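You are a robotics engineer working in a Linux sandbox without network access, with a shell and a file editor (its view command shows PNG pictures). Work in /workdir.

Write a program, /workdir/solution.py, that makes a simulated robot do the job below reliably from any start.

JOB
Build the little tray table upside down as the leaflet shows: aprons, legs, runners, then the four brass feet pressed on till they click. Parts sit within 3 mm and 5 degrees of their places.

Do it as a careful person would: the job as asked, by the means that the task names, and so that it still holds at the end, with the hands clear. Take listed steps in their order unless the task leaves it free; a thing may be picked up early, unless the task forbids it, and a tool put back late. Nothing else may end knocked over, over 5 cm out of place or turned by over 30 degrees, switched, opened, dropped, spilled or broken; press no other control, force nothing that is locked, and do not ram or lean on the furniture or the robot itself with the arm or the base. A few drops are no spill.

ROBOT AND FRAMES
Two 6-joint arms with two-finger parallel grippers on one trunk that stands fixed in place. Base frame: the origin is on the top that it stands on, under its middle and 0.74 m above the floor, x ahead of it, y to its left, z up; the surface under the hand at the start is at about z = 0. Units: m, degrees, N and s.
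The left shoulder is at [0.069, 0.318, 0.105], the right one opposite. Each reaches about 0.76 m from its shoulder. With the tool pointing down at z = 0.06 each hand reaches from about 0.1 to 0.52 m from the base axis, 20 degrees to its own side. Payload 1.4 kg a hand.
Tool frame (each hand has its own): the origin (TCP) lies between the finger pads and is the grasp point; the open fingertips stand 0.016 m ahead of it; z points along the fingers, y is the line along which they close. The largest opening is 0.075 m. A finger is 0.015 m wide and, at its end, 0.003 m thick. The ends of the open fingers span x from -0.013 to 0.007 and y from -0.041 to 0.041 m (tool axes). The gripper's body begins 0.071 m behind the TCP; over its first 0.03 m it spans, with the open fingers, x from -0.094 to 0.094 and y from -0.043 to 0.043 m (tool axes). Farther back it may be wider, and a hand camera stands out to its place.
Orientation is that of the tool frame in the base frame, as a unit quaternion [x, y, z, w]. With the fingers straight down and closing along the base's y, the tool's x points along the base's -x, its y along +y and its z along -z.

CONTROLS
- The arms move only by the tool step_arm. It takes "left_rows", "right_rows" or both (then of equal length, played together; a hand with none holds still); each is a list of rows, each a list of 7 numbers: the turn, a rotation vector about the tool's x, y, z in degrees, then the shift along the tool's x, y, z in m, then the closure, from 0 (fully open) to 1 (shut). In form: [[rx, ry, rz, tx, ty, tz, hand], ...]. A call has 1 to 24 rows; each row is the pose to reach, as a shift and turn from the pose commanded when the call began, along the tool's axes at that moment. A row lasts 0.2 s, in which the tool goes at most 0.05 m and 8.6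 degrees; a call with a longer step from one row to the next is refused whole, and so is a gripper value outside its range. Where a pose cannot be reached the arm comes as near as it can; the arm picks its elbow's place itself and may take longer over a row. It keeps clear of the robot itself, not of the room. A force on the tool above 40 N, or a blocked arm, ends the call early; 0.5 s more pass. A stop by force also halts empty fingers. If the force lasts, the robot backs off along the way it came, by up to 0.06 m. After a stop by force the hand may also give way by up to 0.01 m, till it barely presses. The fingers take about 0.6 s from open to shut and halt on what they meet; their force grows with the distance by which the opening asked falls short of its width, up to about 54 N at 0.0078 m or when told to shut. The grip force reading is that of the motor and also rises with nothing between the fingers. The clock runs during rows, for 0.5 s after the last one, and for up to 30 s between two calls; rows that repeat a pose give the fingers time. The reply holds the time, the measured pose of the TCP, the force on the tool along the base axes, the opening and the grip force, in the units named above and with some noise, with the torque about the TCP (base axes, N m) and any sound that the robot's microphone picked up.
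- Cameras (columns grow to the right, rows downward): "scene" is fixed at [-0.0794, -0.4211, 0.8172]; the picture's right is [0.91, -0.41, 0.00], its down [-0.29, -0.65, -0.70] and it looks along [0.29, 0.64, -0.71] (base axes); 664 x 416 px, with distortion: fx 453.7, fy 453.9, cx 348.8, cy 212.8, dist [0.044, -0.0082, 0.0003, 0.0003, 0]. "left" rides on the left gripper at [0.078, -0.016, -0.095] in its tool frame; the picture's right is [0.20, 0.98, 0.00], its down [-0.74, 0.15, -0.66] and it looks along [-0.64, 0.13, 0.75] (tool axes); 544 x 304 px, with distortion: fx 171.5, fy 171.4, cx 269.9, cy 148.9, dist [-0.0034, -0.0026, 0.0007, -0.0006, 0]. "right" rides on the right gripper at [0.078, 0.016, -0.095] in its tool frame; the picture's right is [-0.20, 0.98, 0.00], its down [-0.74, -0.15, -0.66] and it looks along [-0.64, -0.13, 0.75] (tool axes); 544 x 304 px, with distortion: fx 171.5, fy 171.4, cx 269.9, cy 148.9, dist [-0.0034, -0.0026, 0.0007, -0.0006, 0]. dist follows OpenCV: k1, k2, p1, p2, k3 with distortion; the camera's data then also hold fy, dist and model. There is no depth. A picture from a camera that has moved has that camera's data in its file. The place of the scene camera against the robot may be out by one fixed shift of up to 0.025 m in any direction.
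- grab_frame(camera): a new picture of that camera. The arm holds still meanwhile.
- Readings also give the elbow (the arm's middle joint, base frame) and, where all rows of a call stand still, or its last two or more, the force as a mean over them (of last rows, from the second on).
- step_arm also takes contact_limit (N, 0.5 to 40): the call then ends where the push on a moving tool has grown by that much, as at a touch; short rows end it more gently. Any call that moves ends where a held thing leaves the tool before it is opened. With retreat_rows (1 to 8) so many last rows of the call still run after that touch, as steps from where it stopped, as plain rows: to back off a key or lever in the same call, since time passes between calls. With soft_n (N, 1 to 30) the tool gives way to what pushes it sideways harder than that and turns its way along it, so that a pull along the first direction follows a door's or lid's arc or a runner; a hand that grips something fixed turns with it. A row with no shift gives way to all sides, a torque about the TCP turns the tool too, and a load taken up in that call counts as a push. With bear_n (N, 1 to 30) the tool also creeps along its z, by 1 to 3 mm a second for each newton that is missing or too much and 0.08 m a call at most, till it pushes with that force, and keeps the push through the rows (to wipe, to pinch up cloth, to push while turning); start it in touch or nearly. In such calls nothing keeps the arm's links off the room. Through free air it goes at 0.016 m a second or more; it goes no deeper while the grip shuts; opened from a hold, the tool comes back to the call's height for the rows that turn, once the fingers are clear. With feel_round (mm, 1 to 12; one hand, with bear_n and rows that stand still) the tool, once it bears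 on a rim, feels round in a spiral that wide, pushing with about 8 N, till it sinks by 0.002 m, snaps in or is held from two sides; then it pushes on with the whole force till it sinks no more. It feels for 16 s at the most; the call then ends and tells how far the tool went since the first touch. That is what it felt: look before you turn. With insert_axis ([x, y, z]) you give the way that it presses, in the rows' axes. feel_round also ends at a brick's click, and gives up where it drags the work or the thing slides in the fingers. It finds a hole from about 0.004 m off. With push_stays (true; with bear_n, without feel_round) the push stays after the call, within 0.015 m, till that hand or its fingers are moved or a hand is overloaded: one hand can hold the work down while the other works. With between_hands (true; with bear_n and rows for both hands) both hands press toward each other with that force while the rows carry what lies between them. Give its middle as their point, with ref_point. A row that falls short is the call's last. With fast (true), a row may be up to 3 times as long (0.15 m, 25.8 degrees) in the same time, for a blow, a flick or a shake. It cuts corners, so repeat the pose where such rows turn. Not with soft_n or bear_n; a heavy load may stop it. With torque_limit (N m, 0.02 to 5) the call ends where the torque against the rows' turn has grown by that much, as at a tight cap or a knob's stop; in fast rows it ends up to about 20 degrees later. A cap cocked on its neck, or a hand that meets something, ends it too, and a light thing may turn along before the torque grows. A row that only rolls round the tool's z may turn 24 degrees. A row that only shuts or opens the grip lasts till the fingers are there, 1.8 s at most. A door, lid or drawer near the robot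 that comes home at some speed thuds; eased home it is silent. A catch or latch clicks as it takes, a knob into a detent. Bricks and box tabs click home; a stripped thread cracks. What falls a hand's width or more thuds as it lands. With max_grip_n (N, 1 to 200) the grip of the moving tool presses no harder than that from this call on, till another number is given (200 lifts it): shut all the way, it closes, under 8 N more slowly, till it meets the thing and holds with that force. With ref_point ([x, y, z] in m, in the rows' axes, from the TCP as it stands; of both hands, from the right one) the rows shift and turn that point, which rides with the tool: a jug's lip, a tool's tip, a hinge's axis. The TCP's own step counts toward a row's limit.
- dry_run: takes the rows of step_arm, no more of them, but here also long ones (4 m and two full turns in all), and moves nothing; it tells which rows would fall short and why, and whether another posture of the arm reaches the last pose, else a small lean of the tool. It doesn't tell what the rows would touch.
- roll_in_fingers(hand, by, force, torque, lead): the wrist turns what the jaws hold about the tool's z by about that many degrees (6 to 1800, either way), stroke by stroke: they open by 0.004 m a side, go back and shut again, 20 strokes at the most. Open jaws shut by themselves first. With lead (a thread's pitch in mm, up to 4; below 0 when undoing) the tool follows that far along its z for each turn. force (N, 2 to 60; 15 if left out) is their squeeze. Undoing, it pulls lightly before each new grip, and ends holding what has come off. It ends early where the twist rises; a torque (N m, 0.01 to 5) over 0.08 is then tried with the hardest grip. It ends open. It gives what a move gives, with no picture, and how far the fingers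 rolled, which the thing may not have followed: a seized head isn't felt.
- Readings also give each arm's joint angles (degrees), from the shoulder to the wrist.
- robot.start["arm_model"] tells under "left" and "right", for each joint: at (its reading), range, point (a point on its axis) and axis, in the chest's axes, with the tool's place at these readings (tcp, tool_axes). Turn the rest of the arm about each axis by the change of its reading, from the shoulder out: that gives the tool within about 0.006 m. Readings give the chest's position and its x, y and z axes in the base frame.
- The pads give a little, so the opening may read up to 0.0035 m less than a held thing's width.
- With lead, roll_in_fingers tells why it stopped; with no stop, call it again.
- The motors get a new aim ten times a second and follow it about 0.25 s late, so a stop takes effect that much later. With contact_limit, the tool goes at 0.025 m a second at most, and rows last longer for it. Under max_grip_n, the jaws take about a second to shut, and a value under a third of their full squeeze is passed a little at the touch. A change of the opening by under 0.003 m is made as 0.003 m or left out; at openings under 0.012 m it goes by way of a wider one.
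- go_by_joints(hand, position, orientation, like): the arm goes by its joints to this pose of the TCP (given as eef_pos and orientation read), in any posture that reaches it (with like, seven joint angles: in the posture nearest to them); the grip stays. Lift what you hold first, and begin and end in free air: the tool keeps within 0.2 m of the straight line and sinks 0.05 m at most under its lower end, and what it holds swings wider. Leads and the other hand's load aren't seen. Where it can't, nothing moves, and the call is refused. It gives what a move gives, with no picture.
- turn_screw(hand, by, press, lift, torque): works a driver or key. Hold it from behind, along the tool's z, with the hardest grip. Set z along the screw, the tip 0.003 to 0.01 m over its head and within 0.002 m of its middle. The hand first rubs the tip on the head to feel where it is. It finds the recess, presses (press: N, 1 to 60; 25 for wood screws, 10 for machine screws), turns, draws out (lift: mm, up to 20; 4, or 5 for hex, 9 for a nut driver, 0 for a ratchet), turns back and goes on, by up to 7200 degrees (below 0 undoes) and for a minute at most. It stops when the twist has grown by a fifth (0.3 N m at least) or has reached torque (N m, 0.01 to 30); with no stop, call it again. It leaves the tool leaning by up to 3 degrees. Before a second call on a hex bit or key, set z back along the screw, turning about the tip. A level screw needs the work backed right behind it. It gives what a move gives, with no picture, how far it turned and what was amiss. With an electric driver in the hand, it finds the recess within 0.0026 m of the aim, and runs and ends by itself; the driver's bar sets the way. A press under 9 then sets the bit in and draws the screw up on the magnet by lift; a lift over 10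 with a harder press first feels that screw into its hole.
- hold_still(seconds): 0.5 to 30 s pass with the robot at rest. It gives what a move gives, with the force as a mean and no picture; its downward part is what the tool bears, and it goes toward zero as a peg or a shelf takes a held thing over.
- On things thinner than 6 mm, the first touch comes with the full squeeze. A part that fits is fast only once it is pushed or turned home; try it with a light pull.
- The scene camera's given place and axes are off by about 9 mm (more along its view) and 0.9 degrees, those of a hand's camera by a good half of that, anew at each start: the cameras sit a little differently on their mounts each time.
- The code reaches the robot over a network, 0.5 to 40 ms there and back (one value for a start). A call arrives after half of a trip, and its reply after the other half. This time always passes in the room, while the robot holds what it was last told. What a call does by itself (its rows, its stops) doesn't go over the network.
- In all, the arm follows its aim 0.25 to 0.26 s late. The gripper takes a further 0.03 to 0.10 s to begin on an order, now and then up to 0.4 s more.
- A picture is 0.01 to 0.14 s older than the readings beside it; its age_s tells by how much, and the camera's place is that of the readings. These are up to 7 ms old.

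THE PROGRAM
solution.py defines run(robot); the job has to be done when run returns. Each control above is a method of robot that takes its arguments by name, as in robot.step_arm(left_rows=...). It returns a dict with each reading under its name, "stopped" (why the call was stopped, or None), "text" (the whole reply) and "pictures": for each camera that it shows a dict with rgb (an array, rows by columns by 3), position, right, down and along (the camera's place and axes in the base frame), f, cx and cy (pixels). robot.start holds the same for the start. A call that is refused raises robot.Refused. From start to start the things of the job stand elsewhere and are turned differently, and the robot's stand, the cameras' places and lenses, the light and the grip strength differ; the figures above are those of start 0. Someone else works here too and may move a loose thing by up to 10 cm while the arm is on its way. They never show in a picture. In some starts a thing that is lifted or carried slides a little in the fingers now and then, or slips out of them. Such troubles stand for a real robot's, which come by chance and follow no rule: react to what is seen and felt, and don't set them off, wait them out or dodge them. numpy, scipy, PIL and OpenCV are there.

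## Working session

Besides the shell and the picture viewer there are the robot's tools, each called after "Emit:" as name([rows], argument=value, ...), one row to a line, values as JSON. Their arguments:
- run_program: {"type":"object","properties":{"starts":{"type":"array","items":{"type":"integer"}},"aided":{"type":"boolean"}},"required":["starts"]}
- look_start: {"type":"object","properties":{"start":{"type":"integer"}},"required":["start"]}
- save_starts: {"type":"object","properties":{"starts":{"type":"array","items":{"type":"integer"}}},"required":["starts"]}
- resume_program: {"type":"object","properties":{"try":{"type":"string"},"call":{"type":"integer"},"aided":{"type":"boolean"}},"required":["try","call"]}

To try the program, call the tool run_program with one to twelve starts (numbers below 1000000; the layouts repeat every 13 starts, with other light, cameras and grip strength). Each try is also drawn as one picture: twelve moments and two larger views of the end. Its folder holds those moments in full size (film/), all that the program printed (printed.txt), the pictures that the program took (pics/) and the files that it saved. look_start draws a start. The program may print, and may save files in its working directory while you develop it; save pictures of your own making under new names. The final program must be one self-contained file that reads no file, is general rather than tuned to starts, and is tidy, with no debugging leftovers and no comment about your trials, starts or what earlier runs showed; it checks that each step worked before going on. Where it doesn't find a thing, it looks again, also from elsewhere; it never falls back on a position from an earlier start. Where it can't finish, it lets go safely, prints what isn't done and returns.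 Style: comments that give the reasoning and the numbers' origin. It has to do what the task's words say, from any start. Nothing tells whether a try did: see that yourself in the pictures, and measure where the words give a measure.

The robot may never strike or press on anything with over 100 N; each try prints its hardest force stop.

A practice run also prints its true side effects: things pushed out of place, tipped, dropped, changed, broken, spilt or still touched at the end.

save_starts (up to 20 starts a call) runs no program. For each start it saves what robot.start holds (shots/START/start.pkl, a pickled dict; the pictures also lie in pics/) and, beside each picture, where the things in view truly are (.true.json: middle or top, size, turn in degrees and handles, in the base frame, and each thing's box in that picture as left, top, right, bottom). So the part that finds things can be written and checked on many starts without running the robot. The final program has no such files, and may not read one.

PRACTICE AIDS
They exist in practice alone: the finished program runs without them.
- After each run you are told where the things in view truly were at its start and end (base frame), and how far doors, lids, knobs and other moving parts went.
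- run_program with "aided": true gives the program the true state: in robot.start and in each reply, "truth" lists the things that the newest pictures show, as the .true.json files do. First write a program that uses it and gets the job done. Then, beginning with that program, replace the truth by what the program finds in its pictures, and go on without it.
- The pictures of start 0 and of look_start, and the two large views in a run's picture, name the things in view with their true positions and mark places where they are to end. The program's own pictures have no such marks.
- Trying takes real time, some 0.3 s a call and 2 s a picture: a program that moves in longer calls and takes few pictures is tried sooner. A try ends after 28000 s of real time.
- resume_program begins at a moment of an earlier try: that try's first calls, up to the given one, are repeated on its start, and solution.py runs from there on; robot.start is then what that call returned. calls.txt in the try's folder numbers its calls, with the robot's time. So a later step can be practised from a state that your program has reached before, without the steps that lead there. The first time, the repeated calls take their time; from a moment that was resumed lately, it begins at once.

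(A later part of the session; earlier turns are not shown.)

```bash
cd /workdir; sed -n 1,270p src/h_work.py
```

```text
# ------------------------------------------------------------------------------------- the job

NUDGE = spread((0, 0, 3), (3, 3, 0))                # a part on the bench that isn't quite where it was seen
TOP_NUDGE = spread((0, 0, 1), (2, 2, 0))
SLIDE = spread((0, 2.5, 0), (1.5, 0, 3))            # a part in the pads: mostly down, and about the line of closing
LEAN = spread((0.25, 0.25, 0), (0.2, 0.2, 0))       # a leg has play in its pocket: about 0.5 mm at the peg
HOVER, BACK_OFF = 0.003, 0.04
TALLEST = 0.125                                     # a leg on its rail; the hands stay above it while they search

# Rings of viewpoints round each arm's base: radii to try, the tool's tilt and spin, and the swings.
INNER_RINGS = (((0.17,), 12, 30, range(75, -76, -50)), ((0.29,), 16, 30, range(-62, 76, 33)))
OUTER_RING = (((0.4, 0.36, 0.32), 8, 85, range(-45, 56, 25)),)


class Lost(Trouble):
    """A thing isn't where it was."""


class Job:
    def __init__(self, robot):
        self.robot, self.rng, self.kinds = robot, np.random.default_rng(0), kinds()
        self.arms = [Arm(robot, side) for side in SIDES]
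        self.arms[0].other, self.arms[1].other = self.arms[::-1]
        self.scene, self.top, self.asleep = Scene(self.arms), None, list(self.arms)
        self.surveys = self.setbacks = 0
        self.stale, self.regrasp = True, False      # whether a new survey is due, and a new grasp
        self.release = FULL_WIDTH                   # the opening that lets the held part go
        self.failures = np.zeros((0, 4, 4))         # poses of the tool at which a step has failed

    # What is where

    @property
    def held(self):
        return self.arms[0].held or self.arms[1].held

    def parts(self, shape, parent):
        return [thing for thing in self.scene.things if thing.shape is shape and thing.parent is parent]

    def kind_of(self, part):
        return next(kind for kind in self.kinds if kind.shape is part.shape)

    def free_places(self, kind):
        taken = [part.local[:3, 3] for part in self.parts(kind.shape, self.top)] if self.top else []
        return [place for place in kind.places if all(norm(place[:3, 3] - spot) > 0.02 for spot in taken)]

    def obstacles(self, *skip):
        """The bench, the pole and the arms' feet, and all things but these."""
        boxes = [(shift(z=-1), (2, 2, 1)), (shift(), (0.025, 0.025, 1)), (shift(), (0.05, 0.05, 0.08))]
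        boxes += [(arm.base() @ shift(z=-0.05), (0.04, 0.04, 0.07)) for arm in self.arms]
        return boxes + [box for thing in self.scene.things if thing not in skip for box in thing.boxes()]

    def inland(self, poses):
        """How far poses surely are from the bench's edge: all is bench between the things that stand on it."""
        stands = [arm.base() for arm in self.arms] + [shift()]
        for thing in self.scene.things:
            if thing.shape.deck:
                stands += [thing.pose @ shift(*corner) for corner in grid((1, -1), (1, -1)) * thing.shape.deck[:2]]
        hull = cv2.convexHull(np.float32(stands)[:, :2, 3].copy())
        return np.array([cv2.pointPolygonTest(hull, tuple(pose[:2, 3]), True) for pose in poses])

    def surroundings(self, arm, floor):
        """What a travelling arm keeps away from: also the other arm, and all below the floor's height."""
        return Boxes(arm.other.bulk(arm.other.q) + self.obstacles(arm.held) + [(shift(), (2, 2, floor))])

    # Getting about

    def travel(self, arm, aim, floor=0.04):
        """Go round everything to a joint aim; the usual floor clears the trays' rims and racks."""
        arm.resync()
        arm.lag, arm.lag_looks = np.zeros(6), 0
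        arm.glide(arm.route(aim, self.surroundings(arm, floor), self.rng))

    def travel_to_first(self, arm, aims, floor=0.04):
        """Go to the first of these joint aims that is in range and well clear.  Tells whether there was one."""
        aims = np.array(aims)
        gaps = clearance(self.surroundings(arm, floor), arm.balls(aims)).min(0)
        usable = aims[(arm.slacks(aims).min(-1) > -0.5 * DEG) & (gaps > 0.015)]
        if len(usable):
            self.travel(arm, usable[0], floor)
        return len(usable) > 0

    def park(self, arm):
        aim = np.array([90 * SIDES[arm.side], -5, 80, 80, 0, 0]) * DEG
        if np.abs(arm.aim - aim).max() > 2 * DEG:
            self.travel(arm, aim, floor=0.075)

    def rise(self, arm, height):
        """Straight up, as far as that is in range without leaning, then on up."""
        goal, path = shift(z=height) @ arm.pose, straight(arm.pose, shift(z=height) @ arm.pose, 10)
        upright = path[np.cumprod(arm.room(path) > -DEG) > 0]
        if 0 < len(upright) < len(path):
            arm.go(upright[-1])
        arm.go(goal if len(upright) == len(path) else arm.leaning(goal))

    # Looking

    def view(self, arm):
        view = View(self.robot.grab_frame(camera=arm.side)["pictures"][arm.side], arm, arm.width)
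        arm.q = view.q
        return view

    def look(self, arm, measure_held=False, may_slide=True):
        """Take a picture and measure the top in it, and whether the held part has slid.

        The held part always looks the same, so measuring it again and again would only pile up
        the errors of its model.
        """
        view = self.view(arm)
        view.mask_gripper()
        self.scene.begin(view)
        view.top_fit = self.scene.observe(view, self.top, TOP_NUDGE, quality=0.45)
        if arm.held:
            into = adjoint(inv(arm.held.local) @ self.pads(arm))
            slide = into @ SLIDE @ into.T if may_slide else None
            self.scene.observe(view, arm.held, slide, only_moves=not measure_held)
        return view

    def pads(self, arm):
        """The tool frame, turned about the line of closing till its z runs along the held part's."""
        x, _, z, _ = arm.held.local[:, Z]
        return turn(Y, np.arctan2(x, z))

    def look_from_aside(self, arm, part, tool):
        """Look from behind this pose of the tool and turned aside, which shows what a view along the part hides."""
        middle, aims = shift(*part.pose[:3, 3]), []
        for back in (0.06, 0.09, 0.13):
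            both = [middle @ turn(Z, angle * DEG) @ inv(middle) @ tool @ shift(z=-back) for angle in (45, -45)]
            aims += sorted((arm.joints_for(arm.leaning(pose)) for pose in both), key=lambda aim: abs(aim[5]))
        self.travel_to_first(arm, aims)
        return self.look(arm)

    def check(self, view, part, move=NUDGE):
        """Measure a part in a view.  Raises Lost if its edges and its colour together are too faint.

        Their sum, as reckoned here, is over 1.5 where a part is and under 0.9 where it was.
        """
        fit = self.scene.observe(view, part, part.own(move), quality=0.3)
        tint, area = tint_cover(view, part)
        note("check", part.shape.name, fit.points, fit.quality, fit.good, tint / (area + 1), area)
        if area > 60 and tint / area / SEARCHES[part.shape].least_share + 2 * fit.good * fit.quality < 1:
            raise Lost(f"a {part.shape.name} isn't where it was")
        return fit

    # Finding everything

    def wake(self, arm):
        """Get a hand up, and measure how its camera sits by the look of its open fingers."""
        self.rise(arm, 0.05)
        arm.glide([arm.raised(arm.q[0])])
        self.travel(arm, arm.raised(SIDES[arm.side] * 70 * DEG), TALLEST)
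        self.scene.observe(self.view(arm), Thing(fingers_shape(FULL_WIDTH), np.eye(4), arm))
        self.asleep.remove(arm)

    def survey_view(self, arm):
        view = self.view(arm)
        view.mask_gripper()
        if arm.held:
            view.open[silhouette(view, arm.held.boxes())] = 0
        return view

    def look_round(self, rings):
        """Views from rings round both arms; each survey after the first takes them from other places."""
        views = []
        self.surveys += rings is INNER_RINGS
        for arm in self.arms:
            side, sign = SIDES[arm.side], -(-1) ** self.surveys * (1 if rings is INNER_RINGS else -1)
            height = 0.135 if arm.held else 0.075       # above the shoulder
            self.park(arm.other)
            if not arm.held:
                arm.grip(SHUT)          # shut fingers hide less
            for radii, tilt, spin, swings in rings:
                for swing in np.array(swings) + self.rng.uniform(-15, 15) * (self.surveys > 1):
                    ring = arm_base(arm.side) @ turn(Z, side * swing * DEG) @ shift(radii, 0, height)
                    aims, sign = solve(arm.base(), ring @ tool_pose(0, tilt * DEG)), -sign
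                    aims[:, 3] = np.minimum(aims[:, 3], HIGHEST[3] - 2 * DEG)
                    aims[:, 4:] = sign * side * np.array([8, -spin]) * DEG
                    with contextlib.suppress(Trouble):      # the other views make up for one that is missed
                        if self.travel_to_first(arm, aims, TALLEST):
                            views.append(self.survey_view(arm))
            self.park(arm)
            if arm.bench_colour is None:
                arm.bench_colour = bench_colour([view for view in views if view.arm is arm])
        return views

    def look_closely(self, spot):
        """Views of a spot from four sides, as low and as near as the nearer arm can get."""
        arm, views = min(self.arms, key=lambda arm: norm((arm.base() - spot)[:3, 3])), []
        x, y, _ = (spot - arm.base())[:3, 3]
        back, tilt, aside = grid((0.05, 0.075, 0.1, 0.14), (15, 0, -15), (0, 15, -15)).T
        arm.grip(FULL_WIDTH)
        for heading in np.arctan2(y, x) + np.array([-100, -35, 35, 100]) * DEG:
            tools = shift(*spot[:3, 3]) @ tool_pose(heading + aside * DEG, tilt * DEG) @ shift(z=-back)
            if self.travel_to_first(arm, [arm.joints_for(arm.leaning(tool)) for tool in tools]):
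                views.append(self.survey_view(arm))
        self.park(arm)
        return views

    def find_top(self, survey):
        """Find the top anew.  If it has been moved, what is already set in it moves along."""
        def measure_at(pose):
            if pose is not old:
                self.top.local = min(pose, pose @ turn(Z, np.pi), key=lambda T: norm(twist(inv(old) @ T)[:3]))
            self.scene.filter.loosen(self.top, TOP_NUDGE if pose is old else SEARCHES[TOP].cov)
            return survey.measure(self.top)

        def quality_at(pose):
            with self.scene.tentatively():
                return measure_at(pose) + 0.1 * (pose is old)

        if self.top is None:
            self.top, = survey.find({TOP: 1}) or [None]
            if self.top is None:
                raise Lost("the top is nowhere to be seen")
        else:
            old = self.top.local
            with self.scene.tentatively():
                self.top.local = shift(z=-1)        # out of the way of the search
                poses = survey.likely(TOP, 1)
            measure_at(max([old, *poses], key=quality_at))

    def check_stand(self, survey, leg):
        """A falling part may knock a fitted leg askew along its slot.  It is then a loose part again."""
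        poses = leg.pose @ turn(Y, np.array([0, -9, 9, -16, 16]) * DEG)
        with self.scene.tentatively():
            leg.local = shift(z=-1)         # out of the way of the trials
            trials = [Trial(survey, LEG, pose, spread((0.5, 2, 1), 1)) for pose in poses]
        best = max(trials, key=clearness)
        note("stand", " ".join("%.2f" % t.quality for t in trials))
        if best.quality > max(trials[0].quality + 0.15, 0.3):
            self.scene.remove(leg)
            survey.accept(LEG, best.pose, best.cov)

    def take_stock(self):
        """Look the whole bench over and find all that is loose on it afresh."""
        def lacking(kind):
            return len(kind.places) - sum(thing.shape is kind.shape for thing in self.scene.things)

        survey = Survey(self.scene, self.look_round(INNER_RINGS))
        hints = [thing for thing in self.scene.things if thing.parent is None and thing is not self.top]
        for thing in hints:
            self.scene.remove(thing)
        self.find_top(survey)
        survey.find({LEAFLET: 1, BASKET: 1}, hints)
        survey.views += self.look_round(OUTER_RING)         # this one comes near the leaflet
        survey.find({LEG_TRAY: 1, APRON_TRAY: 1}, hints)
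        for leg in self.parts(LEG, self.top):
            if all(abs((leg.local - runner.local)[X, 3]) > LEG_X for runner in self.parts(RUNNER, self.top)):
                self.check_stand(survey, leg)
        # A part that slipped from the fingers over its place may have fallen in.
        kind = self.next_kind()
        hints += [Thing(kind.shape, self.top.pose @ place) for place in self.free_places(kind) if self.setbacks]
        # Glare hides colours, so a fitted part counts as knocked out only if it turns up elsewhere.
        faint = [part for part in self.scene.things if part.parent is self.top and part.shape is not FOOT
                 and np.divide(*survey.cover(part)) < 0.15]
        for tint in PART_TINTS:
            survey.find({kind.shape: lacking(kind) + sum(part.shape is kind.shape for part in faint)
                         for kind in self.kinds if kind.shape.tint == tint},
                        hints, self.look_closely if self.surveys > 1 else None)
        for part in faint:
            if lacking(self.kind_of(part)) < 0:
                self.scene.remove(part)
        survey.square_up([leg for leg in self.parts(LEG, None) if leg.pose[Z, 3] < 0.008])
        for kind in self.kinds:
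            for part in self.parts(kind.shape, None):
                if kind.shape is not FOOT and self.seat(kind, part) is not None:
                    self.scene.attach(part, self.top)
        self.stale = False

    # Choosing the next move
```

```bash
cd /workdir; sed -n 270,790p src/h_work.py
```

```text
    def next_kind(self):
        """The first of the leaflet's steps that isn't done."""
        return next((kind for kind in self.kinds if self.free_places(kind)), None)

    def choose(self, kind):
        """The easiest move for a part of this kind that the robot accepts."""
        loose = [self.held] if self.held else self.parts(kind.shape, None)
        if not loose:
            self.setbacks += 1      # a search in vain counts double
            raise Lost(f"no {kind.shape.name} is in sight")
        # First comes a foot that stands on a peg without having clicked, then what may be in the way.
        for parts in ([part for part in loose if self.seat(kind, part) is not None],
                      [part for part in loose if part.fallen or self.scene.ground(part.pose) > 0.01], loose):
            while parts and (move := cheapest(self.moves(kind, parts))).cost < np.inf:
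                if all(step.arm.accepts(tool) for step in (move, move.follow) if step for tool in step.tools):
                    return move
        raise Trouble(f"no {kind.shape.name} can be brought to its place")

    def effort(self, arm, tools, widths, skip=None, lift=0.022, also=()):
        """The strain at these tool poses.  What has failed isn't soon tried again within 1 cm and 20 degrees."""
        apart = np.abs((tools[..., None, :3, :] - self.failures[:, :3]) / (0.3, 0.3, 0.3, 0.01)).max((-1, -2))
        obstacles = Boxes([*also, *self.obstacles(skip, self.held)])
        return strain(arm, tools, lift, widths, obstacles) + 4 * (apart < 1).sum(-1) ** 3

    def moves(self, kind, parts):
        """Moves into the table and, if those are hard, moves that lead to a new grasp."""
        def taking(arm, pose, skip=None):
            return self.effort(arm, pose @ kind.grasps, kind.openings, skip) + kind.dislike

        def putting(arm, pose, grasps, lift=0.022):
            if grasps is kind.grasps:
                return self.effort(arm, pose @ grasps, kind.openings, lift=lift) + kind.dislike
            return self.effort(arm, pose @ grasps, self.release, lift=lift)

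        def into_table(arm, grasps):
            return [(place, putting(arm, self.top.pose @ place, grasps, kind.entry + HOVER))
                    for place in self.free_places(kind)]

        def best(puts, top=None):
            for (arm, part), take in takes.items():
                for goal, put in puts[arm]:
                    k = (take.min(0) + put.min(0)).argmin()
                    first, last = take[:, k].argmin(), put[:, k].argmin()
                    cost = take[first, k] + put[last, k] + 50 * (self.regrasp and top is not None)
                    yield Move(cost, arm, part, grasps[first, k], kind.openings[k], kind.thickness,
                               goal @ kind.turns[last] @ inv(kind.turns[first]), top)

        if self.held:
            grasps = kind.turns[:, None] @ inv(self.held.local)
            takes = {(self.held.parent, self.held): np.zeros((1, 1))}
        else:
            grasps = kind.grasps
            takes = {(arm, part): taking(arm, part.pose, part) for arm in self.arms for part in parts}
        arms = {arm for arm, _ in takes}
        moves = list(best({arm: into_table(arm, grasps) for arm in arms}, self.top))
        if cheapest(moves).cost > 8:
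            # For each arm and grasp, the least that it costs to bring a part home with it.
            home = {arm: np.min([put for _, put in into_table(arm, kind.grasps)], (0, 1)) for arm in self.arms}
            stops = {arm: [] for arm in arms}
            for spot in self.spots(kind):
                onward = min((taking(arm, spot) + home[arm]).min() for arm in self.arms)
                for arm in arms:
                    stops[arm].append((spot, putting(arm, spot, grasps) + onward + 2))
            moves += best(stops)
            if self.held and cheapest(moves).cost > 40:
                moves += [*self.handovers(kind, home[self.held.parent.other]), *self.landings()]
        for part in [] if self.held else parts:
            if part.fallen or cheapest(moves).cost == np.inf:
                moves += self.rescues(part)
            if cheapest(moves).cost == np.inf:
                moves += self.shoves(part)
        return moves

    def rescues(self, part):
        """Ways to take up a fallen part; how to stand it up is planned once it is held."""
        for arm, (grasps, openings, dislike, thickness) in itertools.product(self.arms, fallen_grasps(part)):
            if len(grasps):
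                costs = self.effort(arm, part.pose @ grasps, openings, part) + dislike + 10
                yield Move(costs.min(), arm, part, grasps[costs.argmin()], openings[costs.argmin()], thickness)

    def shoves(self, part):
        """Ways to get a part that can't be pinched into the open: pushed or, less surely, drawn by its top."""
        core, middle = carry(part.pose, shape_balls(part.shape)[:, :3]), (part.pose @ part.shape.middle)[:3, 3]
        walls = Boxes([(pose, half) for pose, half in self.obstacles(part, *self.parts(FOOT, None))
                       if pose[Z, 3] + np.abs(pose[Z, :3]) @ half > core[:, Z].min()])
        heading, tilt, lean = grid(range(0, 360, 15), range(-30, 31, 15), range(-24, 25, 12)).T * DEG
        slants = (shift(z=TIP_HALF * np.abs(np.sin(tilt))) @ turn(Z, heading) @ turn(X, lean)
                  @ tool_pose(0, tilt) @ shift(z=-FINGERTIP))
        along = np.arctan2(*np.linalg.svd(core[:, :2] - middle[:2])[2][0, ::-1])
        # The fingertips go behind the middle or the highest edge, or on top: height, side, gap and cost.
        low, high = middle[Z] - 0.0015, core[:, Z].max() + 0.002
        for angle, length in grid(along + np.arange(0, 360, 30) * DEG, (0.03, 0.055, 0.085)):
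            ahead, steps = np.array([np.cos(angle), np.sin(angle), 0]), np.linspace(0, length, 19)
            way = shift(*np.outer(ahead, steps))
            gaps = walls.distance(carry(way, core)).min(0)
            if (gaps < np.minimum(gaps[0], 0.006) - 0.07 * steps[:, None]).any():   # a wall met so flatly guides it
                continue
            goal = way[-1] @ part.pose
            with self.scene.tentatively():
                part.local = self.lying(part.shape, goal)
                onward = min([100] + [move.cost for move in self.rescues(part)]) + length / 0.02
            touches = (low, -ahead, 0.01, 0), (high, -ahead, 0.01, 5), (low, UP, 0, 30)
            for arm, (height, side, gap, doubt) in itertools.product(self.arms, touches):
                ray = np.r_[middle[:2], height] + np.outer(np.arange(-0.0015, 0.12, 0.0005), side)
                apart = Boxes(part.boxes()).distance(ray).min(0)
                tools = shift(*ray[apart <= max(gap, apart.min())][-1]) @ slants
                costs = self.effort(arm, way[::9, None] @ tools, SHUT, part).mean(0) + 5 * np.hypot(tilt, lean)
                costs += self.effort(arm, tools, SHUT) if gap else 0
                grasp = inv(part.pose) @ tools[costs.argmin()]
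                yield Move(costs.min() + onward + doubt, arm, part, grasp, None, None, goal)

    def lying(self, shape, pose):
        """The pose in which a part comes to lie when it has nothing to lean on."""
        axis, middle = np.abs(pose[Z, :3]).argmax(), pose @ shape.middle
        lean = np.cross(pose[:3, axis], UP) * np.sign(pose[Z, axis])
        spot = shift(*middle[:2, 3], self.scene.ground(middle) + shape.boxes[0][1][axis])
        return spot @ delta(np.r_[unit(lean) * np.arcsin(norm(lean)), 0, 0, 0]) @ shift(*-middle[:3, 3]) @ pose

    def handovers(self, kind, home):
        """Ways to hold the part in the air, upright or nearly, for the other hand.

        A foot has no room for two hands, and an apron that is held askew isn't held well enough.
        """
        part, giver, taker = self.held, self.held.parent, self.held.parent.other
        x, y, z, heading, dip = grid(np.arange(0.15, 0.46, 0.05), np.arange(-0.25, 0.26, 0.05), (0.06, 0.1, 0.14, 0.18),
                                     np.arange(0, 360, 15) * DEG, (0, 12 * DEG, 24 * DEG)).T
        ahead = inv(part.local)[:3, Z]
        goals = shift(x, y, z) @ turn(Z, heading) @ turn(Y, dip) @ turn(Z, -np.arctan2(ahead[Y], ahead[X]))
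        tools = goals @ inv(part.local)
        room = np.min([giver.room(tools), giver.room(tools @ shift(z=-BACK_OFF)),
                       taker.room(lifted(goals[:, None] @ kind.grasps[:, len(TILTS) // 2], 0.03)).max(1)], 0)
        usable = (room > 4 * DEG) & (kind.shape is not FOOT and not 0.1 < abs(part.local[Y, Z]) < 0.99)
        goals, tools = goals[usable], tools[usable]
        wide = [(pose, np.add(half, 0.012)) for pose, half in self.obstacles(part)] + [(shift(), (2, 2, 0.03))]
        costs = self.effort(giver, tools, self.release, lift=0, also=wide) + (z / 0.05 + dip / 0.15)[usable]
        costs[clearance(Boxes(self.obstacles(part)), placed(goals, shape_balls(part.shape))).min(0) < 0.025] = np.inf
        for k in [k for k in np.argsort(costs)[:30] if costs[k] < np.inf]:
            # The taker goes by sight of the part, so the giver's fingers need less margin than its body.
            bulk = [(pose, np.add(half, min(0.4 * half[X], 0.012)))
                    for pose, half in giver.bulk(giver.joints_for(tools[k]))]
            take = self.effort(taker, goals[k] @ kind.grasps, kind.openings, lift=0.05, also=bulk)
            take += kind.dislike + np.minimum(home, 15)
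            at = np.unravel_index(take.argmin(), take.shape)
            follow = Move(0, taker, part, kind.grasps[at], kind.openings[at[1]], kind.thickness, goals[k])
            yield Move(costs[k] + take[at], giver, part, inv(part.local), None, None, goals[k], follow=follow)

    def landings(self):
        """Ways to put down a part that is held awkwardly, anywhere near its arm and with the hand at any slant.

        Upright is best.  Failing that, a foot is to tip toward standing, and other parts are to lie low.
        """
        part, arm, others = self.held, self.held.parent, Boxes(self.obstacles(self.held)[1:])
        spots = shift(*grid(np.arange(0.1, 0.5, 0.04), np.arange(-0.6, 0.61, 0.04)).T)
        spots[:, Z, 3] = self.scene.ground(spots)
        free, out = others.distance(spots[:, :3, 3]).min(0), norm((spots - arm.base())[:, :2, 3])
        usable = (free > 0.025) & (out > 0.16) & (out < 0.42) & (self.inland(spots) > 0.03)
        spots = (spots[usable] @ turn(Z, np.arange(0, 360, 30) * DEG)[:, None]).reshape(-1, 4, 4)
        crowding = np.tile(0.1 / free[usable], 12)
        poses = turn(Y, np.arange(0, 360, 3) * DEG) @ inv(self.pads(arm)) @ part.local
        tips = carry(inv(part.local), grid((-0.007, 0.007), (0,), (FINGERTIP + 0.002,)))
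        points = np.vstack([part.shape.sharp[:, 0], tips])
        middles, tilts = (poses @ part.shape.middle)[:, :3, 3], np.arccos(poses[:, Z, Z].clip(-1, 1))
        heights = middles[:, Z] - carry(poses, points)[..., Z].min(1)
        poses = shift(*(UP * heights[:, None] - middles).T) @ poses
        tipped = np.maximum(tilts / DEG - 24, 3) / 3 if part.shape is FOOT else 30 + heights / 0.002
        dislikes, least = 10 + np.where(tilts < 2 * DEG, 0, tipped), np.inf
        for k in np.argsort(dislikes):
            if dislikes[k] < least - 2 and (poses[k] @ inv(part.local))[Z, Z] < -0.3:
                goals = spots @ poses[k]
                costs = self.effort(arm, goals @ inv(part.local), self.release) + dislikes[k] + crowding
                costs[clearance(others, placed(goals, shape_balls(part.shape))).min(0) < 0.005] = np.inf
                if part.shape is FOOT and tilts[k] > 45 * DEG:      # it must be taken again, from its closed end
                    again = spots @ tool_pose(0, np.sign(poses[k, X, Z]) * -33 * DEG) @ turn(Z, (0, np.pi))[:, None]
                    costs += 10 * (np.max([arm.room(again).max(0) for arm in self.arms], 0) < 5 * DEG)
                least = min(least, costs.min())
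                yield Move(costs.min(), arm, part, inv(part.local), None, None, goals[costs.argmin()])

    def spots(self, kind, count=16):
        """Clear spots between the arms, on the bench or in a tray."""
        x, y, yaw = grid(np.arange(0.1, 0.4, 0.02), np.arange(-0.2, 0.21, 0.04), (0, 90 * DEG)).T
        poses = shift(x, y) @ turn(Z, yaw)
        poses[:, Z, 3] = self.scene.ground(poses)
        gaps = clearance(Boxes(self.obstacles(self.held)[1:]), placed(poses, shape_balls(kind.shape))).min(0)
        order = np.argsort(np.hypot(x - 0.15, y) - 4 * np.minimum(gaps, 0.03))
        return poses[order][(gaps[order] > 0.01) & (poses[order, Z, 3] < TOP_HEIGHT)][:count]

    # Picking

    def approach(self, arm, part, grasp, height):
        """Measure a part from aside and from above, and line the tool up at that height over a grasp."""
        def over(height):
            return arm.leaning(lifted(part.pose @ grasp, height))

        self.scene.filter.loosen(part, part.own(spread((0, 0, 0.7), (2, 2, 1.5))))
        self.check(self.look_from_aside(arm, part, part.pose @ grasp), part)
        self.travel(arm, arm.joints_for(over(0.08 if part.shape is LEG and not part.fallen else 0.05)))
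        for _ in range(3):
            arm.go(over(height), settle=True)
            self.check(self.look(arm), part)
            arm.learn_lag()
            miss = (arm.pose - over(height))[:2, 3]
            note("over part", miss / MM)
            if norm(miss) < 0.003:
                break

    def pick(self, kind, move):
        arm, part, giver = move.arm, move.part, move.part.parent
        arm.grip(move.opening)
        self.approach(arm, part, move.grasp, 0.032)
        for _ in range(2):
            arm.go(part.pose @ move.grasp, settle=True)
            self.scene.observe(self.look(arm), part, part.own(NUDGE), quality=0.3)
            miss = (arm.pose - part.pose @ move.grasp)[:3, 3]
            note("at part", miss / MM)
            if miss[Z] > 0.004:
                raise Trouble(f"something is in the fingers' way at a {kind.shape.name}")
            arm.learn_lag()
            if norm(miss) < 0.0012:
                break
        self.close_on(move)
        if giver:
            giver.held = None
            giver.grip(self.release)
            giver.go(giver.pose @ shift(z=-BACK_OFF))
        # A hold from any other side than the usual one is only for moving the part.
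        self.regrasp = abs(move.grasp[Z, Y]) > 0.1 or move.grasp[Z, Z] > -np.cos(32 * DEG)
        self.release = max(move.opening, move.thickness + kind.openings[0] - kind.thickness)
        self.rise(arm, 0.04)
        self.look(arm, measure_held=True, may_slide=part.shape is not FOOT)

    def close_on(self, move):
        """The pads centre the part and square it up; a round one keeps its turn."""
        arm, part, grasp, giver = move.arm, move.part, move.grasp, move.part.parent
        self.scene.attach(part, arm)        # from the first touch on it goes along with the hand
        arm.held = part
        arm.grip(0)
        if abs(arm.width - move.thickness + 0.001) > 0.003:     # the pads give by about 1 mm
            self.let_go(arm, move.opening, giver)
            raise Lost(f"the fingers missed a {part.shape.name}")
        pads, kept = self.pads(arm), np.diag([0, 1, part.shape in (LEG, FOOT), 1, 0, 1])
        into = adjoint(inv(part.local) @ pads)
        part.local = pads @ delta(kept @ twist(inv(pads) @ part.local @ grasp @ pads)) @ inv(grasp @ pads)
        self.scene.attach(part, arm, into @ kept @ np.linalg.inv(into),
                          into @ spread((0.4, 0.15, 0.45), (0.3, 0.4, 0.3)) @ into.T)

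    def hand_over(self, kind, move):
        """Hold the part upright in the air, where the other hand picks it like any other."""
        arm, part = move.arm, move.part
        self.travel(arm, arm.joints_for(move.goal @ inv(part.local)))
        arm.play(arm.settling(arm.aim))
        self.scene.filter.loosen(part, spread(1, 1))
        self.pick(kind, move.follow)

    # Putting in

    def offset(self, part, place):
        """The part's pose as seen from its place."""
        return inv(self.top.pose @ place) @ part.pose

    def corner_offsets(self, kind, part, place):
        return carry(self.offset(part, place), kind.corners) - kind.corners

    def seat(self, kind, part):
        """The free place at which a part sits within what the job allows, if there is one."""
        for place, like in itertools.product(self.free_places(kind), kind.turns):
            corners = self.corner_offsets(kind, part, place @ like)
            change = twist(self.offset(part, place @ like))
            # A foot stands up to 3 mm higher till it is pressed.
            if norm(change[:3]) < 8 * DEG and norm(change[3:5]) < 0.003 and np.abs(corners[:, Z]).max() < 0.0045:
                return place
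        return None

    def over(self, arm, place, height):
        return self.top.pose @ place @ shift(z=height) @ inv(arm.held.local)

    def sight_place(self, arm, kind, place, **how):
        """Look at a place.  Gives it as it truly is: for runners and feet, moved along with the legs' pegs."""
        view = self.look(arm, **how)
        if view.top_fit.points > 40 and view.top_fit.quality < 0.28:      # in glare 0.45, at a wrong place under 0.2
            raise Lost("the top isn't where it was")
        leans = []
        for leg in self.parts(LEG, self.top) if kind.shape in (RUNNER, FOOT) else ():
            if (np.abs((inv(place) @ leg.local)[:2, 3]) < kind.corners[0, :2]).all():
                self.scene.filter.loosen(leg, LEAN)
                self.scene.observe(view, leg, 16 * LEAN)
                peg = (leg.local @ shift(z=LEG_HEIGHT))[:2, 3]
                leans.append(np.clip(peg - np.sign(peg) * (LEG_X, LEG_Y), -0.004, 0.004))
                note("peg", leans[-1] / MM)
        return shift(*np.mean(leans or [(0, 0)], 0)) @ place

    def shake_through(self, arm, kind, place, heights, sway=0.0):
        """Go through these heights with a shake, swaying and twisting by so much.  Gives the height reached."""
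        k = np.arange(len(heights))
        sways = shift(sway * np.cos(k), sway * np.sin(k)) @ turn(Z, sway / kind.corners[0, X] * np.sin(0.7 * k))
        aims = np.array([arm.joints_for(self.over(arm, place @ T, height)) for T, height in zip(sways, heights)])
        aims += arm.shake(aims[0]) * 1.5 * (-1.0) ** k[:, None]
        arm.play(np.vstack([aims, arm.joints_for(self.over(arm, place, heights[-1]))]))
        note("lowered", twist(self.offset(arm.held, place)) * SC)
        return self.offset(arm.held, place)[Z, 3]

    def work_in(self, arm, kind, goal):
        """Line the held part up by sight and ease it down.  Gives the place as it was last seen.

        If it sticks, it is tried on a widening spiral, and turned either way by its play.
        """
        part, foot = arm.held, kind.shape is FOOT
        self.travel(arm, arm.joints_for(arm.leaning(self.over(arm, goal, kind.entry + 0.025))))
        # Little of a held foot shows, and that mirrors all round it: only if it sticks is a slide believed.
        place = self.sight_place(arm, kind, goal, measure_held=kind.shape.tint == LIGHT_WOOD, may_slide=not foot)
        level = kind.entry
        for attempt, play in enumerate((0, 0, 1, -1, 0, 1, -1, 2, -2, 0)):
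            radius, may_slide = 0.0009 * np.sqrt(max(attempt - 1, 0)), not foot or attempt > 1
            aside = (shift(radius * np.cos(2.4 * attempt), radius * np.sin(2.4 * attempt))
                     @ turn(Z, play * 0.0006 / kind.corners[0, X]))
            for _ in range(3):
                arm.go(self.over(arm, place @ aside, level + HOVER), settle=True)
                place = self.sight_place(arm, kind, goal, may_slide=may_slide)
                arm.learn_lag()
                note("seen", attempt, twist(self.offset(part, place @ aside)) * SC)
                if norm(self.corner_offsets(kind, part, place @ aside)[:, :2]).max() < 0.0012:
                    break
            heights = np.linspace(level + HOVER, level - 0.005, 12)
            if self.shake_through(arm, kind, place @ aside, heights, 0.0007 * (attempt > 0)) < level - 0.002:
                heights = np.linspace(level - 0.005, 0 if foot else -0.004, 6 + int(level / 0.003))
                self.shake_through(arm, kind, place, heights)
            self.look(arm, may_slide=may_slide)
            corners = self.corner_offsets(kind, part, place)
            height, astray = corners[:, Z].max(), norm(corners[:, :2].mean(0))
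            note("down", twist(self.offset(part, place)) * SC, height / MM)
            # A foot stands up to 2.5 mm high on its peg, and over 5 mm on the peg's edge.
            if height < (0.004 if foot else 0.0035) and astray < 0.0025 + 0.0003 * attempt:
                return place
            level = GROOVE_DEPTH if kind.shape is LEG and height < 0.02 else kind.entry
            self.shake_through(arm, kind, place, np.linspace(min(height, level), level + HOVER, 6))
        raise Trouble(f"a {kind.shape.name} won't go in")

    def insert(self, kind, move):
        arm, part = move.arm, move.part
        arm.snapped = False
        place = self.work_in(arm, kind, move.goal)
        if kind.shape is FOOT:
            # Once pressed it may stick fast enough to lift the leg, so it is let go whatever happens.
            self.press_home(arm, place, self.over(arm, place, -0.001))
            self.let_go(arm, self.release)
        else:
            self.let_go(arm, self.release)
            self.check(self.look_from_aside(arm, part, move.tools[-1]), part, spread(2, 3))
            note("released", twist(self.offset(part, place)) * SC, self.seat(kind, part) is not None)
        self.tick_off(arm, kind, part, place)

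    def touch(self, arm, part, grasp):
        """Set the shut fingertips on a part, or beside it."""
        arm.grip(SHUT)
        self.approach(arm, part, grasp, 0.015)
        arm.go(part.pose @ grasp, 0.002, settle=True)

    def press_foot(self, kind, move):
        """A foot that stands on its peg but hasn't clicked is pressed home with the fingertips."""
        arm, part, place = move.arm, move.part, self.seat(kind, move.part)
        grasp = shift(z=FOOT_HEIGHT - (move.grasp @ shift(z=FINGERTIP))[Z, 3]) @ move.grasp
        arm.snapped = False
        self.touch(arm, part, grasp)
        self.press_home(arm, place, part.pose @ grasp)
        arm.glide([arm.q])
        self.rise(arm, 0.03)
        self.tick_off(arm, kind, part, place)

    def shove(self, _, move):
        """The soft arm trails its aim, so that goes 8 mm farther.  On top of the part, it presses with 6 N."""
        arm, part, way = move.arm, move.part, (move.goal - move.part.pose)[:3, 3]
        self.touch(arm, part, move.grasp)
        tools = shift(*np.outer(way + 0.008 * unit(way), np.linspace(0, 1, 20))) @ part.pose @ move.grasp
        tips = (tools @ shift(z=FINGERTIP))[:, :3, 3]
        newtons = 6 * (norm(tips[0, :2] - (part.pose @ part.shape.middle)[:2, 3]) < 0.004)
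        aims = np.array([arm.pressing(tool, tip, newtons) for tool, tip in zip(tools, tips)])
        arm.ease_to(aims[0])
        arm.play(aims)
        note("shoved", newtons, (arm.pose - tools[0])[:3, 3] / MM, way / MM, arm.reply[arm.side + "_ft_force"])
        arm.glide([arm.q])
        self.rise(arm, 0.03)
        self.lose_sight_of(move)

    def distrust(self, move):
        self.failures = np.concatenate([self.failures, move.tools[:1]])

    def lose_sight_of(self, move):
        """A part that has been tipped over or shoved must be found again, and shouldn't go round in circles."""
        self.scene.remove(move.part)
        self.distrust(move)
        self.setbacks += 1
        self.stale = True

    def press_home(self, arm, place, tool):
        """Press a foot ever harder till it clicks; that takes 12 to 26 N, and the robot stops at 40.

        The legs stand loose and tip over at 1 cm, so the aim is moved against any lean.
        """
        point, aside = (self.top.pose @ place)[:3, 3], np.zeros(2)
        for newtons in (10, 14, 18, 22, 26, 30, 33):
            with contextlib.suppress(Trouble):
                arm.ease_to(arm.pressing(shift(*aside) @ tool, point, newtons))
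            lean = (carry(arm.pose @ inv(tool), point[None])[0] - point)[:2]
            note("press", newtons, lean / MM, (arm.pose - tool)[Z, 3] / MM, arm.reply[arm.side + "_ft_force"], arm.snapped)
            if arm.snapped or norm(lean) > 0.005:
                break
            aside -= 0.7 * lean

    def tick_off(self, arm, kind, part, place):
        """Count a part as fitted if it is seen to be seated or, for a foot, was heard to click."""
        if not (arm.snapped if kind.shape is FOOT else self.seat(kind, part) is not None):
            raise Trouble(f"a {kind.shape.name} isn't seated")
        self.scene.attach(part, self.top)
        if kind.shape is FOOT:
            part.local = place
        self.setbacks = 0

    def put_down(self, _, move):
        """A part that has slid in the fingers lands early.  After a setback, 2 cm of that are put up with."""
        arm, part = move.arm, move.part
        self.travel(arm, arm.joints_for(arm.leaning(shift(z=0.04) @ move.goal @ inv(part.local))))
        self.look(arm, may_slide=part.shape is not FOOT)
        for height, stride in ((0.006, 0.005), (-0.003, 0.002)):
            arm.go(shift(z=height) @ move.goal @ inv(part.local), stride, settle=height < 0)
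            note("put", twist(inv(move.goal) @ part.pose) * SC)
            early = (part.pose - move.goal)[Z, 3] - max(height, 0)
            if early > (0.02 if self.setbacks else 0.006):
                raise Trouble("something is in the way on the bench")
        self.let_go(arm, self.release)
        if early > 0.003 or move.goal[Z, Z] < np.cos(2 * DEG):
            self.lose_sight_of(move)

    def let_go(self, arm, opening, keeper=None):
        """Take the push off, open, and rise."""
        part, arm.held, self.regrasp = arm.held, None, self.regrasp and bool(keeper)
        self.scene.attach(part, keeper, cov=spread(0.7, 0.7))
        arm.glide([arm.q])
        arm.grip(opening)
        self.rise(arm, 0.065 if part.shape is LEG else 0.03)

    # The whole of it

    def recover(self, trouble):
        """Get the hands clear.  What is still held gets a new grasp, unless it is the top that was missed."""
        self.stale = True
        for arm in sorted(self.arms, key=lambda arm: bool(arm.held)):
            if arm.held and arm.width < 0.004:
                self.scene.remove(arm.held)
                arm.held = None
            if arm.pose[Z, 3] < 0.2:
                self.rise(arm, 0.05)
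        self.regrasp = bool(self.held) and (self.regrasp or not isinstance(trouble, Lost))
        if self.held and not self.regrasp:
            self.find_top(Survey(self.scene, self.look_round(INNER_RINGS)))

    def step(self, kind):
        move = self.choose(kind)
        note("MOVE", kind.shape.name, move.arm.side, "held" if move.arm.held else "", move.part.pose[:3, 3] / MM, "" if move.goal is None else move.goal[:3, 3] / MM, "final" if move.final else "hand over" if move.follow else "", move.cost, twist(inv(tool_pose(0, 0)) @ move.grasp) * SC, (move.opening or 0) / MM)
        if self.held:
            action = self.insert if move.final else self.hand_over if move.follow else self.put_down
        elif move.opening is None:
            action = self.shove
        else:
            action = self.pick if self.seat(kind, move.part) is None else self.press_foot
        print(f"{move.arm.side} hand, {kind.shape.name}: {action.__name__.replace('_', ' ')}")
        try:
            self.park(move.arm.other)
            action(kind, move)
        except Trouble:
            self.distrust(move)
            raise

    def build(self):
        """Work till the table stands, or till nine setbacks have passed without a part going in."""
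        trouble = None
        for _ in range(100):        # about 30 moves are needed
            try:
                if trouble:
                    self.recover(trouble)
                trouble = None
                if self.next_kind() is None or self.setbacks >= 9:
                    return
                if self.asleep:
                    self.wake(self.asleep[0])
                elif self.stale and not self.held:
                    self.take_stock()
                else:
                    self.step(self.next_kind())
            except (Trouble, self.robot.Refused, np.linalg.LinAlgError) as error:
                print("Setback:", error)
                note("SETBACK", error)
                trouble = error
                self.setbacks += 1

    def set_aside(self, arm):
        self.regrasp = True
        self.park(arm.other)
        moves = [move for move in self.moves(self.kind_of(arm.held), [arm.held]) if not (move.final or move.follow)]
        if moves:
            self.put_down(None, cheapest(moves))

    def finish(self):
        """Take the hands away, empty, and tell what isn't done."""
        for arm in self.arms:
            with contextlib.suppress(Trouble, self.robot.Refused):
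                if arm.pose[Z, 3] < 0.2:
                    self.rise(arm, 0.05)
                if arm.held:
                    self.set_aside(arm)
                self.park(arm)
        missing = [f"{count} x {kind.shape.name}" for kind in self.kinds if (count := len(self.free_places(kind)))]
        print("Not fitted: " + ", ".join(missing) if missing else "The table is built.")


def run(robot):
    job = Job(robot)
    try:
        job.build()
    finally:
        job.finish()
```

```bash
cd /workdir; ls runs; ls runs/028*; d=$(ls -d runs/028*/*111* 2>/dev/null | head -1); echo $d; head -20 $d/printed.txt; tail -12 $d/calls.txt
```

```text
002_start2
003_start0
004_start2
005_start1
005_start10
005_start4
006_start1
007_start1
008_start13
008_start14
008_start15
008_start16
008_start17
008_start18
008_start19
008_start20
008_start21
008_start22
008_start24
009_start13
009_start14
009_start15
009_start22
010_start13
010_start22
011_start13
011_start14
011_start15
011_start18
011_start19
011_start22
012_start19
013_start13
013_start14
013_start15
013_start18
013_start19
013_start22
014_start13
014_start22
015_start26
015_start27
015_start28
015_start29
015_start30
015_start31
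015_start32
015_start33
015_start34
015_start36
015_start37
015_start38
016_start40
016_start41
016_start44
016_start45
017_start40
018_start39
018_start42
018_start43
018_start46
019_start53
019_start54
020_start54
021_start55
021_start57
021_start58
021_start59
021_start60
021_start61
022_start62
022_start63
022_start64
022_start65
022_start66
022_start69
023_start63
024_start63
025_start70
025_start71
025_start72
025_start73
025_start74
025_start75
026_start70
027_start100
027_start101
027_start102
027_start103
027_start104
027_start105
028_start106
028_start108
028_start109
028_start110
028_start111
runs/028_start106:
calls.txt
film
film.png
pics
printed.txt
solution.py

runs/028_start108:
calls.txt
film
film.png
pics
printed.txt
solution.py

runs/028_start109:
calls.txt
film
film.png
pics
printed.txt
solution.py

runs/028_start110:
calls.txt
film
film.png
pics
printed.txt
solution.py

runs/028_start111:
calls.txt
film
film.png
pics
printed.txt
solution.py
head: cannot open '/printed.txt' for reading: No such file or directory
tail: cannot open '/calls.txt' for reading: No such file or directory
```

```bash
cd /workdir; d=runs/028_start111; uniq -c $d/printed.txt | head -60; tail -12 $d/calls.txt | cut -c1-400; ls $d/pics | tail -5
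```

```text
      1 right hand, long apron: pick
      1 right hand, long apron: insert
      1 right hand, long apron: pick
      1 right hand, long apron: insert
      1 right hand, short apron: pick
      1 right hand, short apron: insert
      1 left hand, short apron: pick
      1 left hand, short apron: insert
      1 left hand, leg: pick
      1 left hand, leg: insert
      1 left hand, leg: pick
      1 left hand, leg: insert
      1 left hand, leg: pick
      1 left hand, leg: insert
      1 left hand, leg: pick
      1 left hand, leg: insert
      1 left hand, runner: pick
      1 left hand, runner: insert
      1 left hand, runner: pick
      1 left hand, runner: insert
      1 left hand, foot: pick
      1 Setback: the left arm stopped short (out of reach)
     76 Setback: the way leaves the arm's range
      1 Not fitted: 4 x foot
326 593.5 s step_arm
327 593.5 s grab_frame
328 596.8 s step_arm
329 600.2 s step_arm
330 600.2 s grab_frame
331 601.3 s step_arm
332 602.2 s step_arm
333 603.5 s step_arm
334 605.5 s step_arm
335 605.5 s grab_frame
336 607.1 s step_arm
337 609.3 s step_arm
369_left.png
372_left.json
372_left.png
378_left.json
378_left.png
```

```bash
cd /workdir; cat src/a_geometry.py; cat dev/fake.py | head -80; cat dev/final.py; cat dev/ed.py
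```

```text
"""Build the little tray table upside down: aprons, legs, runners, feet.

The joint readings are off by up to 2 cm while the parts fit to 0.6 mm, so everything is measured
with the hand cameras.  Outline models of the parts are fitted to the pictures, and one Kalman
filter keeps the poses of the parts together with the errors of both arms.  A part is picked by
sight, measured in the fingers, lined up over its place by sight and eased in with a small wiggle.

Units: m, rad.  Poses are 4 x 4 matrices; small changes of a pose are twists (turn, shift).
"""
import contextlib
import copy
import functools
import itertools
import os

os.environ.setdefault("OPENBLAS_NUM_THREADS", "1")      # the matrices are too small to gain from threads

import cv2
import numpy as np
from scipy.spatial.transform import Rotation

DEG, MM = np.pi / 180, 1e-3
X, Y, Z = 0, 1, 2
UP = np.array([0.0, 0.0, 1.0])


# ------------------------------------------------------------------------------------ geometry

def turn(axis, angle):
    """The pose(s) turned by angle about a coordinate axis."""
    angle = np.asarray(angle, float)
    T = np.zeros(angle.shape + (4, 4)) + np.eye(4)
    i, j = (axis + 1) % 3, (axis + 2) % 3
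    T[..., i, i] = T[..., j, j] = np.cos(angle)
    T[..., j, i] = np.sin(angle)
    T[..., i, j] = -np.sin(angle)
    return T


def shift(x=0.0, y=0.0, z=0.0):
    """The pose(s) shifted along the coordinate axes."""
    T = np.zeros(np.broadcast(x, y, z).shape + (4, 4)) + np.eye(4)
    T[..., 0, 3], T[..., 1, 3], T[..., 2, 3] = x, y, z
    return T


def inv(T):
    U = T.copy()
    U[..., :3, :3] = np.swapaxes(T[..., :3, :3], -1, -2)
    U[..., :3, 3:] = -U[..., :3, :3] @ T[..., :3, 3:]
    return U


def carry(T, points):
    """Points (n x 3) of a frame, as seen from outside when the frame has the pose(s) T."""
    return points @ np.swapaxes(T[..., :3, :3], -1, -2) + T[..., None, :3, 3]


def delta(twist_):
    T = shift(*twist_[3:])
    T[:3, :3] = cv2.Rodrigues(np.array(twist_[:3], float))[0]
    return T


def twist(T):
    return np.r_[cv2.Rodrigues(np.array(T[:3, :3]))[0].ravel(), T[:3, 3]]


def adjoint(T):
    """Takes a twist in the frame T to the same twist in the outer frame."""
    A = np.zeros((6, 6))
    A[:3, :3] = A[3:, 3:] = T[:3, :3]
    A[3:, :3] = np.cross(T[:3, 3], T[:3, :3].T).T
    return A


def spread(degrees, millimetres):
    """The covariance of a twist with these standard deviations (one or three of each)."""
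    return np.diag(np.r_[np.multiply(degrees, [DEG] * 3), np.multiply(millimetres, [MM] * 3)] ** 2)


def norm(v):
    return np.linalg.norm(v, axis=-1)


def unit(v):
    return v / (norm(v)[..., None] + 1e-12)


def ramp(value, low, high):
    return np.clip((value - low) / (high - low), 0, 1)


def grid(*axes):
    """All combinations of the given values, one to a row."""
    return np.stack(np.meshgrid(*axes, indexing="ij"), -1).reshape(-1, len(axes)).astype(float)


class Boxes:
    """Boxes in space, each a pose and its three half sizes."""

    def __init__(self, boxes):
        self.boxes = boxes
        self.into = inv(np.array([pose for pose, _ in boxes]).reshape(-1, 4, 4))
        self.half = np.array([half for _, half in boxes]).reshape(-1, 1, 3)

    def distance(self, points):
        """From each box (first axis) to each point; below zero inside it."""
        d = np.abs(carry(self.into, points.reshape(-1, 3))) - self.half
        x, y, z = np.moveaxis(d, -1, 0)
        outside = np.sqrt(np.maximum(x, 0) ** 2 + np.maximum(y, 0) ** 2 + np.maximum(z, 0) ** 2)
        return (outside + np.minimum(np.maximum(np.maximum(x, y), z), 0)).reshape(len(d), *points.shape[:-1])

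    def near(self, balls, reach):
        """Those of the boxes that may come within reach of these balls (centre and radius)."""
        points = balls.reshape(-1, 4)[:, :3]
        cells = np.unique(np.rint(points / 0.04).astype(np.int16).copy().view("i2,i2,i2")).view(np.int16)
        close = self.distance(cells.reshape(-1, 3) * 0.04).min(1) < reach + 0.035 + balls[..., 3].max()
        return Boxes([box for box, keep in zip(self.boxes, close) if keep])

    def hide(self, eye, points, grow):
        """Which points have a box, grown on all sides, between them and the eye."""
        start = carry(self.into, eye[None])
        way = carry(self.into, points) - start + 1e-12
        a, b = (-self.half - grow - start) / way, (self.half + grow - start) / way
        enter, leave = np.minimum(a, b).max(-1), np.maximum(a, b).min(-1)
        return ((enter < leave) & (enter < 1) & (leave > 0)).any(0)


# ---------------------------------------------------------------------------------- kinematics
# The six joints are counted alike for both arms: swing, shoulder, elbow, wrist pitch, wrist roll
# and spin.  Link lengths and ranges are those of robot.start["arm_model"].

SIDES = {"left": 1, "right": -1}
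UPPER_ARM, FOREARM, WRIST = 0.264, (0.245, 0.06), 0.074
FINGERS_DOWN = turn(Y, np.pi)
FLANGE_TO_TOOL = FINGERS_DOWN @ shift(0.044, 0, 0.1663)
LINKS = [np.eye(4), shift(0.02), shift(z=UPPER_ARM) @ turn(Y, -np.pi / 2),
         shift(FOREARM[0], 0, FOREARM[1]) @ turn(Y, -np.pi / 2), shift(z=-WRIST), np.eye(4)]
JOINT_AXES = [Z, Y, Y, Y, X, Z]
# The ranges, cut down to where the arm is neither stretched nor folded nor pointing backward.
LOWEST = np.array([-115, -55, 37, -86, -70, -116]) * DEG
HIGHEST = np.array([115, 85, 165, 86, 70, 116]) * DEG


def arm_base(side):
    return shift(0.06, 0.3 * SIDES[side], 0.105)


def chain(base, q):
    """The frames of the six joints and of the tool for joint angles q (... x 6)."""
    frames, T = [], base
    for k in range(6):
        T = T @ LINKS[k] @ turn(JOINT_AXES[k], q[..., k])
        frames.append(T)
    return frames + [T @ FLANGE_TO_TOOL]


def solve(base, tool):
    """The joint angles for tool pose(s), elbow up.  Out of reach they are out of range."""
    flange = inv(base) @ tool @ inv(FLANGE_TO_TOOL)
    x, y, z = np.moveaxis(flange[..., :3, 3], -1, 0)
    swing = np.arctan2(y, x)
    R = turn(Z, -swing) @ flange
    pitch = np.arctan2(R[..., 0, 2], R[..., 2, 2])
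    roll = np.arcsin(np.clip(-R[..., 1, 2], -1, 1))
    spin = np.arctan2(R[..., 1, 0], R[..., 1, 1])
    out, up = np.hypot(x, y) - 0.02 + WRIST * np.sin(pitch), z + WRIST * np.cos(pitch)
    d, a, b = np.hypot(out, up), UPPER_ARM, np.hypot(*FOREARM)
    shoulder = np.arctan2(out, up) - np.arccos(np.clip((d * d + a * a - b * b) / (2 * a * d), -1, 1))
    elbow = np.arccos(np.clip((d * d - a * a - b * b) / (2 * a * b), -1, 1)) + np.arctan2(FOREARM[1], FOREARM[0])
    return np.stack([swing, shoulder, elbow, pitch + np.pi - shoulder - elbow, roll, spin], -1)


def joint_twists(frames):
    """The twist (in the base frame, 6 x 6, a column each) that one radian of each joint gives."""
    axes = np.array([T[:3, axis] for T, axis in zip(frames, JOINT_AXES)])
    points = np.array([T[:3, 3] for T in frames[:6]])
    return np.vstack([axes.T, np.cross(points, axes).T])


def weight_torques(frames):
    """What the arm's weight does to each joint (N m); the masses are rough, only the form counts."""
    twists, torques = joint_twists(frames), np.zeros(6)
    for link, kg, point in ((1, 1.3, (0, 0, 0.13)), (2, 1.4, (0.16, 0, 0.04)), (5, 1.0, (0, 0, -0.046))):
        x, y, _ = carry(frames[link], np.array([point]))[0]
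        torques[:link + 1] -= 9.81 * kg * (twists[0] * y - twists[1] * x + twists[5])[:link + 1]
    return torques


# kinematic stand-in, to catch programming errors before a run
from lib import *
class Fake:
    class Refused(Exception):pass
    def __init__(s,n):
        s.start=pickle.load(open(f'/workdir/shots/{n}/start.pkl','rb'));s.T={h:read(s.start,h) for h in SIDES};s.w={h:.075 for h in SIDES};s.t=0;s.rows=0
    def reply(s):
        r=dict(s.start);r['stopped']=None;r['clock']=s.t
        for h in SIDES:r[h+'_eef_pos']=s.T[h][:3,3].tolist();r[h+'_orientation']=Rotation.from_matrix(s.T[h][:3,:3]).as_quat().tolist();r[h+'_width']=s.w[h]
        return r
    def step_arm(s,**k):
        for h in SIDES:
            if h+'_rows' in k:
                R=k[h+'_rows'];assert len(R)<=24;P=s.T[h]
                for r in R:
                    T=s.T[h]@delta(np.array(r[:6])*np.repeat([DEG,1],3));d=twist(inv(P)@T);assert norm(d[:3])<8.6*DEG and norm(d[3:])<.05,d;P=T
                s.T[h]=P;s.w[h]=.075*(1-R[-1][6]);s.t+=.2*len(R)+.5
        return s.reply()
    def dry_run(s,**k):print('dry');return dict(text='ok')
    def go_by_joints(s,**k):return s.reply()
    def grab_frame(s,camera):
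        if camera!='scene':print(camera,s.T[camera][:3,3],solve(arm_base(camera),s.T[camera]).__truediv__(DEG).round())
        return dict(pictures=s.start['pictures'])
if __name__=='__main__':
    os.chdir('/tmp');exec(open('/workdir/dev/rec.py').read());exec(open('/workdir/dev/'+sys.argv[1]).read());t=time.time();run(Fake(int(sys.argv[2])));print(time.time()-t)
import glob,re,ast,builtins
s='\n\n'.join(open(f).read().strip()+'\n' for f in sorted(glob.glob('/workdir/src/*.py')))
s=''.join(l for l in s.splitlines(True) if not re.match(r'\s*note\(',l))
open('/workdir/solution.py','w').write(s.rstrip()+'\n')
tree=ast.parse(s)
for i,l in enumerate(s.splitlines(),1):
    if len(l)>120 or l!=l.rstrip():print('line',i,len(l))
loads={n.id for n in ast.walk(tree) if isinstance(n,ast.Name) and isinstance(n.ctx,ast.Load)}
attrs={n.attr for n in ast.walk(tree) if isinstance(n,ast.Attribute) and isinstance(n.ctx,ast.Load)}
stores={n.id for n in ast.walk(tree) if isinstance(n,ast.Name) and isinstance(n.ctx,ast.Store)}|{n.name for n in ast.walk(tree) if isinstance(n,(ast.FunctionDef,ast.ClassDef,ast.ExceptHandler))}|{n.arg for n in ast.walk(tree) if isinstance(n,ast.arg)}|{(a.asname or a.name) for n in ast.walk(tree) if isinstance(n,(ast.Import,ast.ImportFrom)) for a in n.names}
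print('undefined',loads-stores-set(dir(builtins)));print('unused',stores-loads-attrs)
print('unused attrs',{n.attr for n in ast.walk(tree) if isinstance(n,ast.Attribute) and isinstance(n.ctx,ast.Store)}-attrs)
for f in ast.walk(tree):
    if isinstance(f,ast.FunctionDef):
        st={n.id for n in ast.walk(f) if isinstance(n,ast.Name) and isinstance(n.ctx,ast.Store)}|{a.arg for a in f.args.args};ld={n.id for n in ast.walk(f) if isinstance(n,ast.Name) and isinstance(n.ctx,ast.Load)}
        if st-ld-{'_','self'}:print(f.name,st-ld-{'_','self'})
print(len(s.splitlines()),'lines')
import os;os.chdir('/workdir/src')
def sub(f,a,b):
    f=[x for x in sorted(os.listdir('.')) if x.startswith(f)][0] if '/' not in f else f
    s=open(f).read();assert s.count(a)==1,(f,a,s.count(a));open(f,'w').write(s.replace(a,b))
def between(f,a,b,new):
    f=[x for x in sorted(os.listdir('.')) if x.startswith(f)][0] if '/' not in f else f
    s=open(f).read();assert s.count(a)==1,(f,a,s.count(a));i=s.index(a);j=s.index(b,i) if b else len(s);open(f,'w').write(s[:i]+new+s[j:])
```

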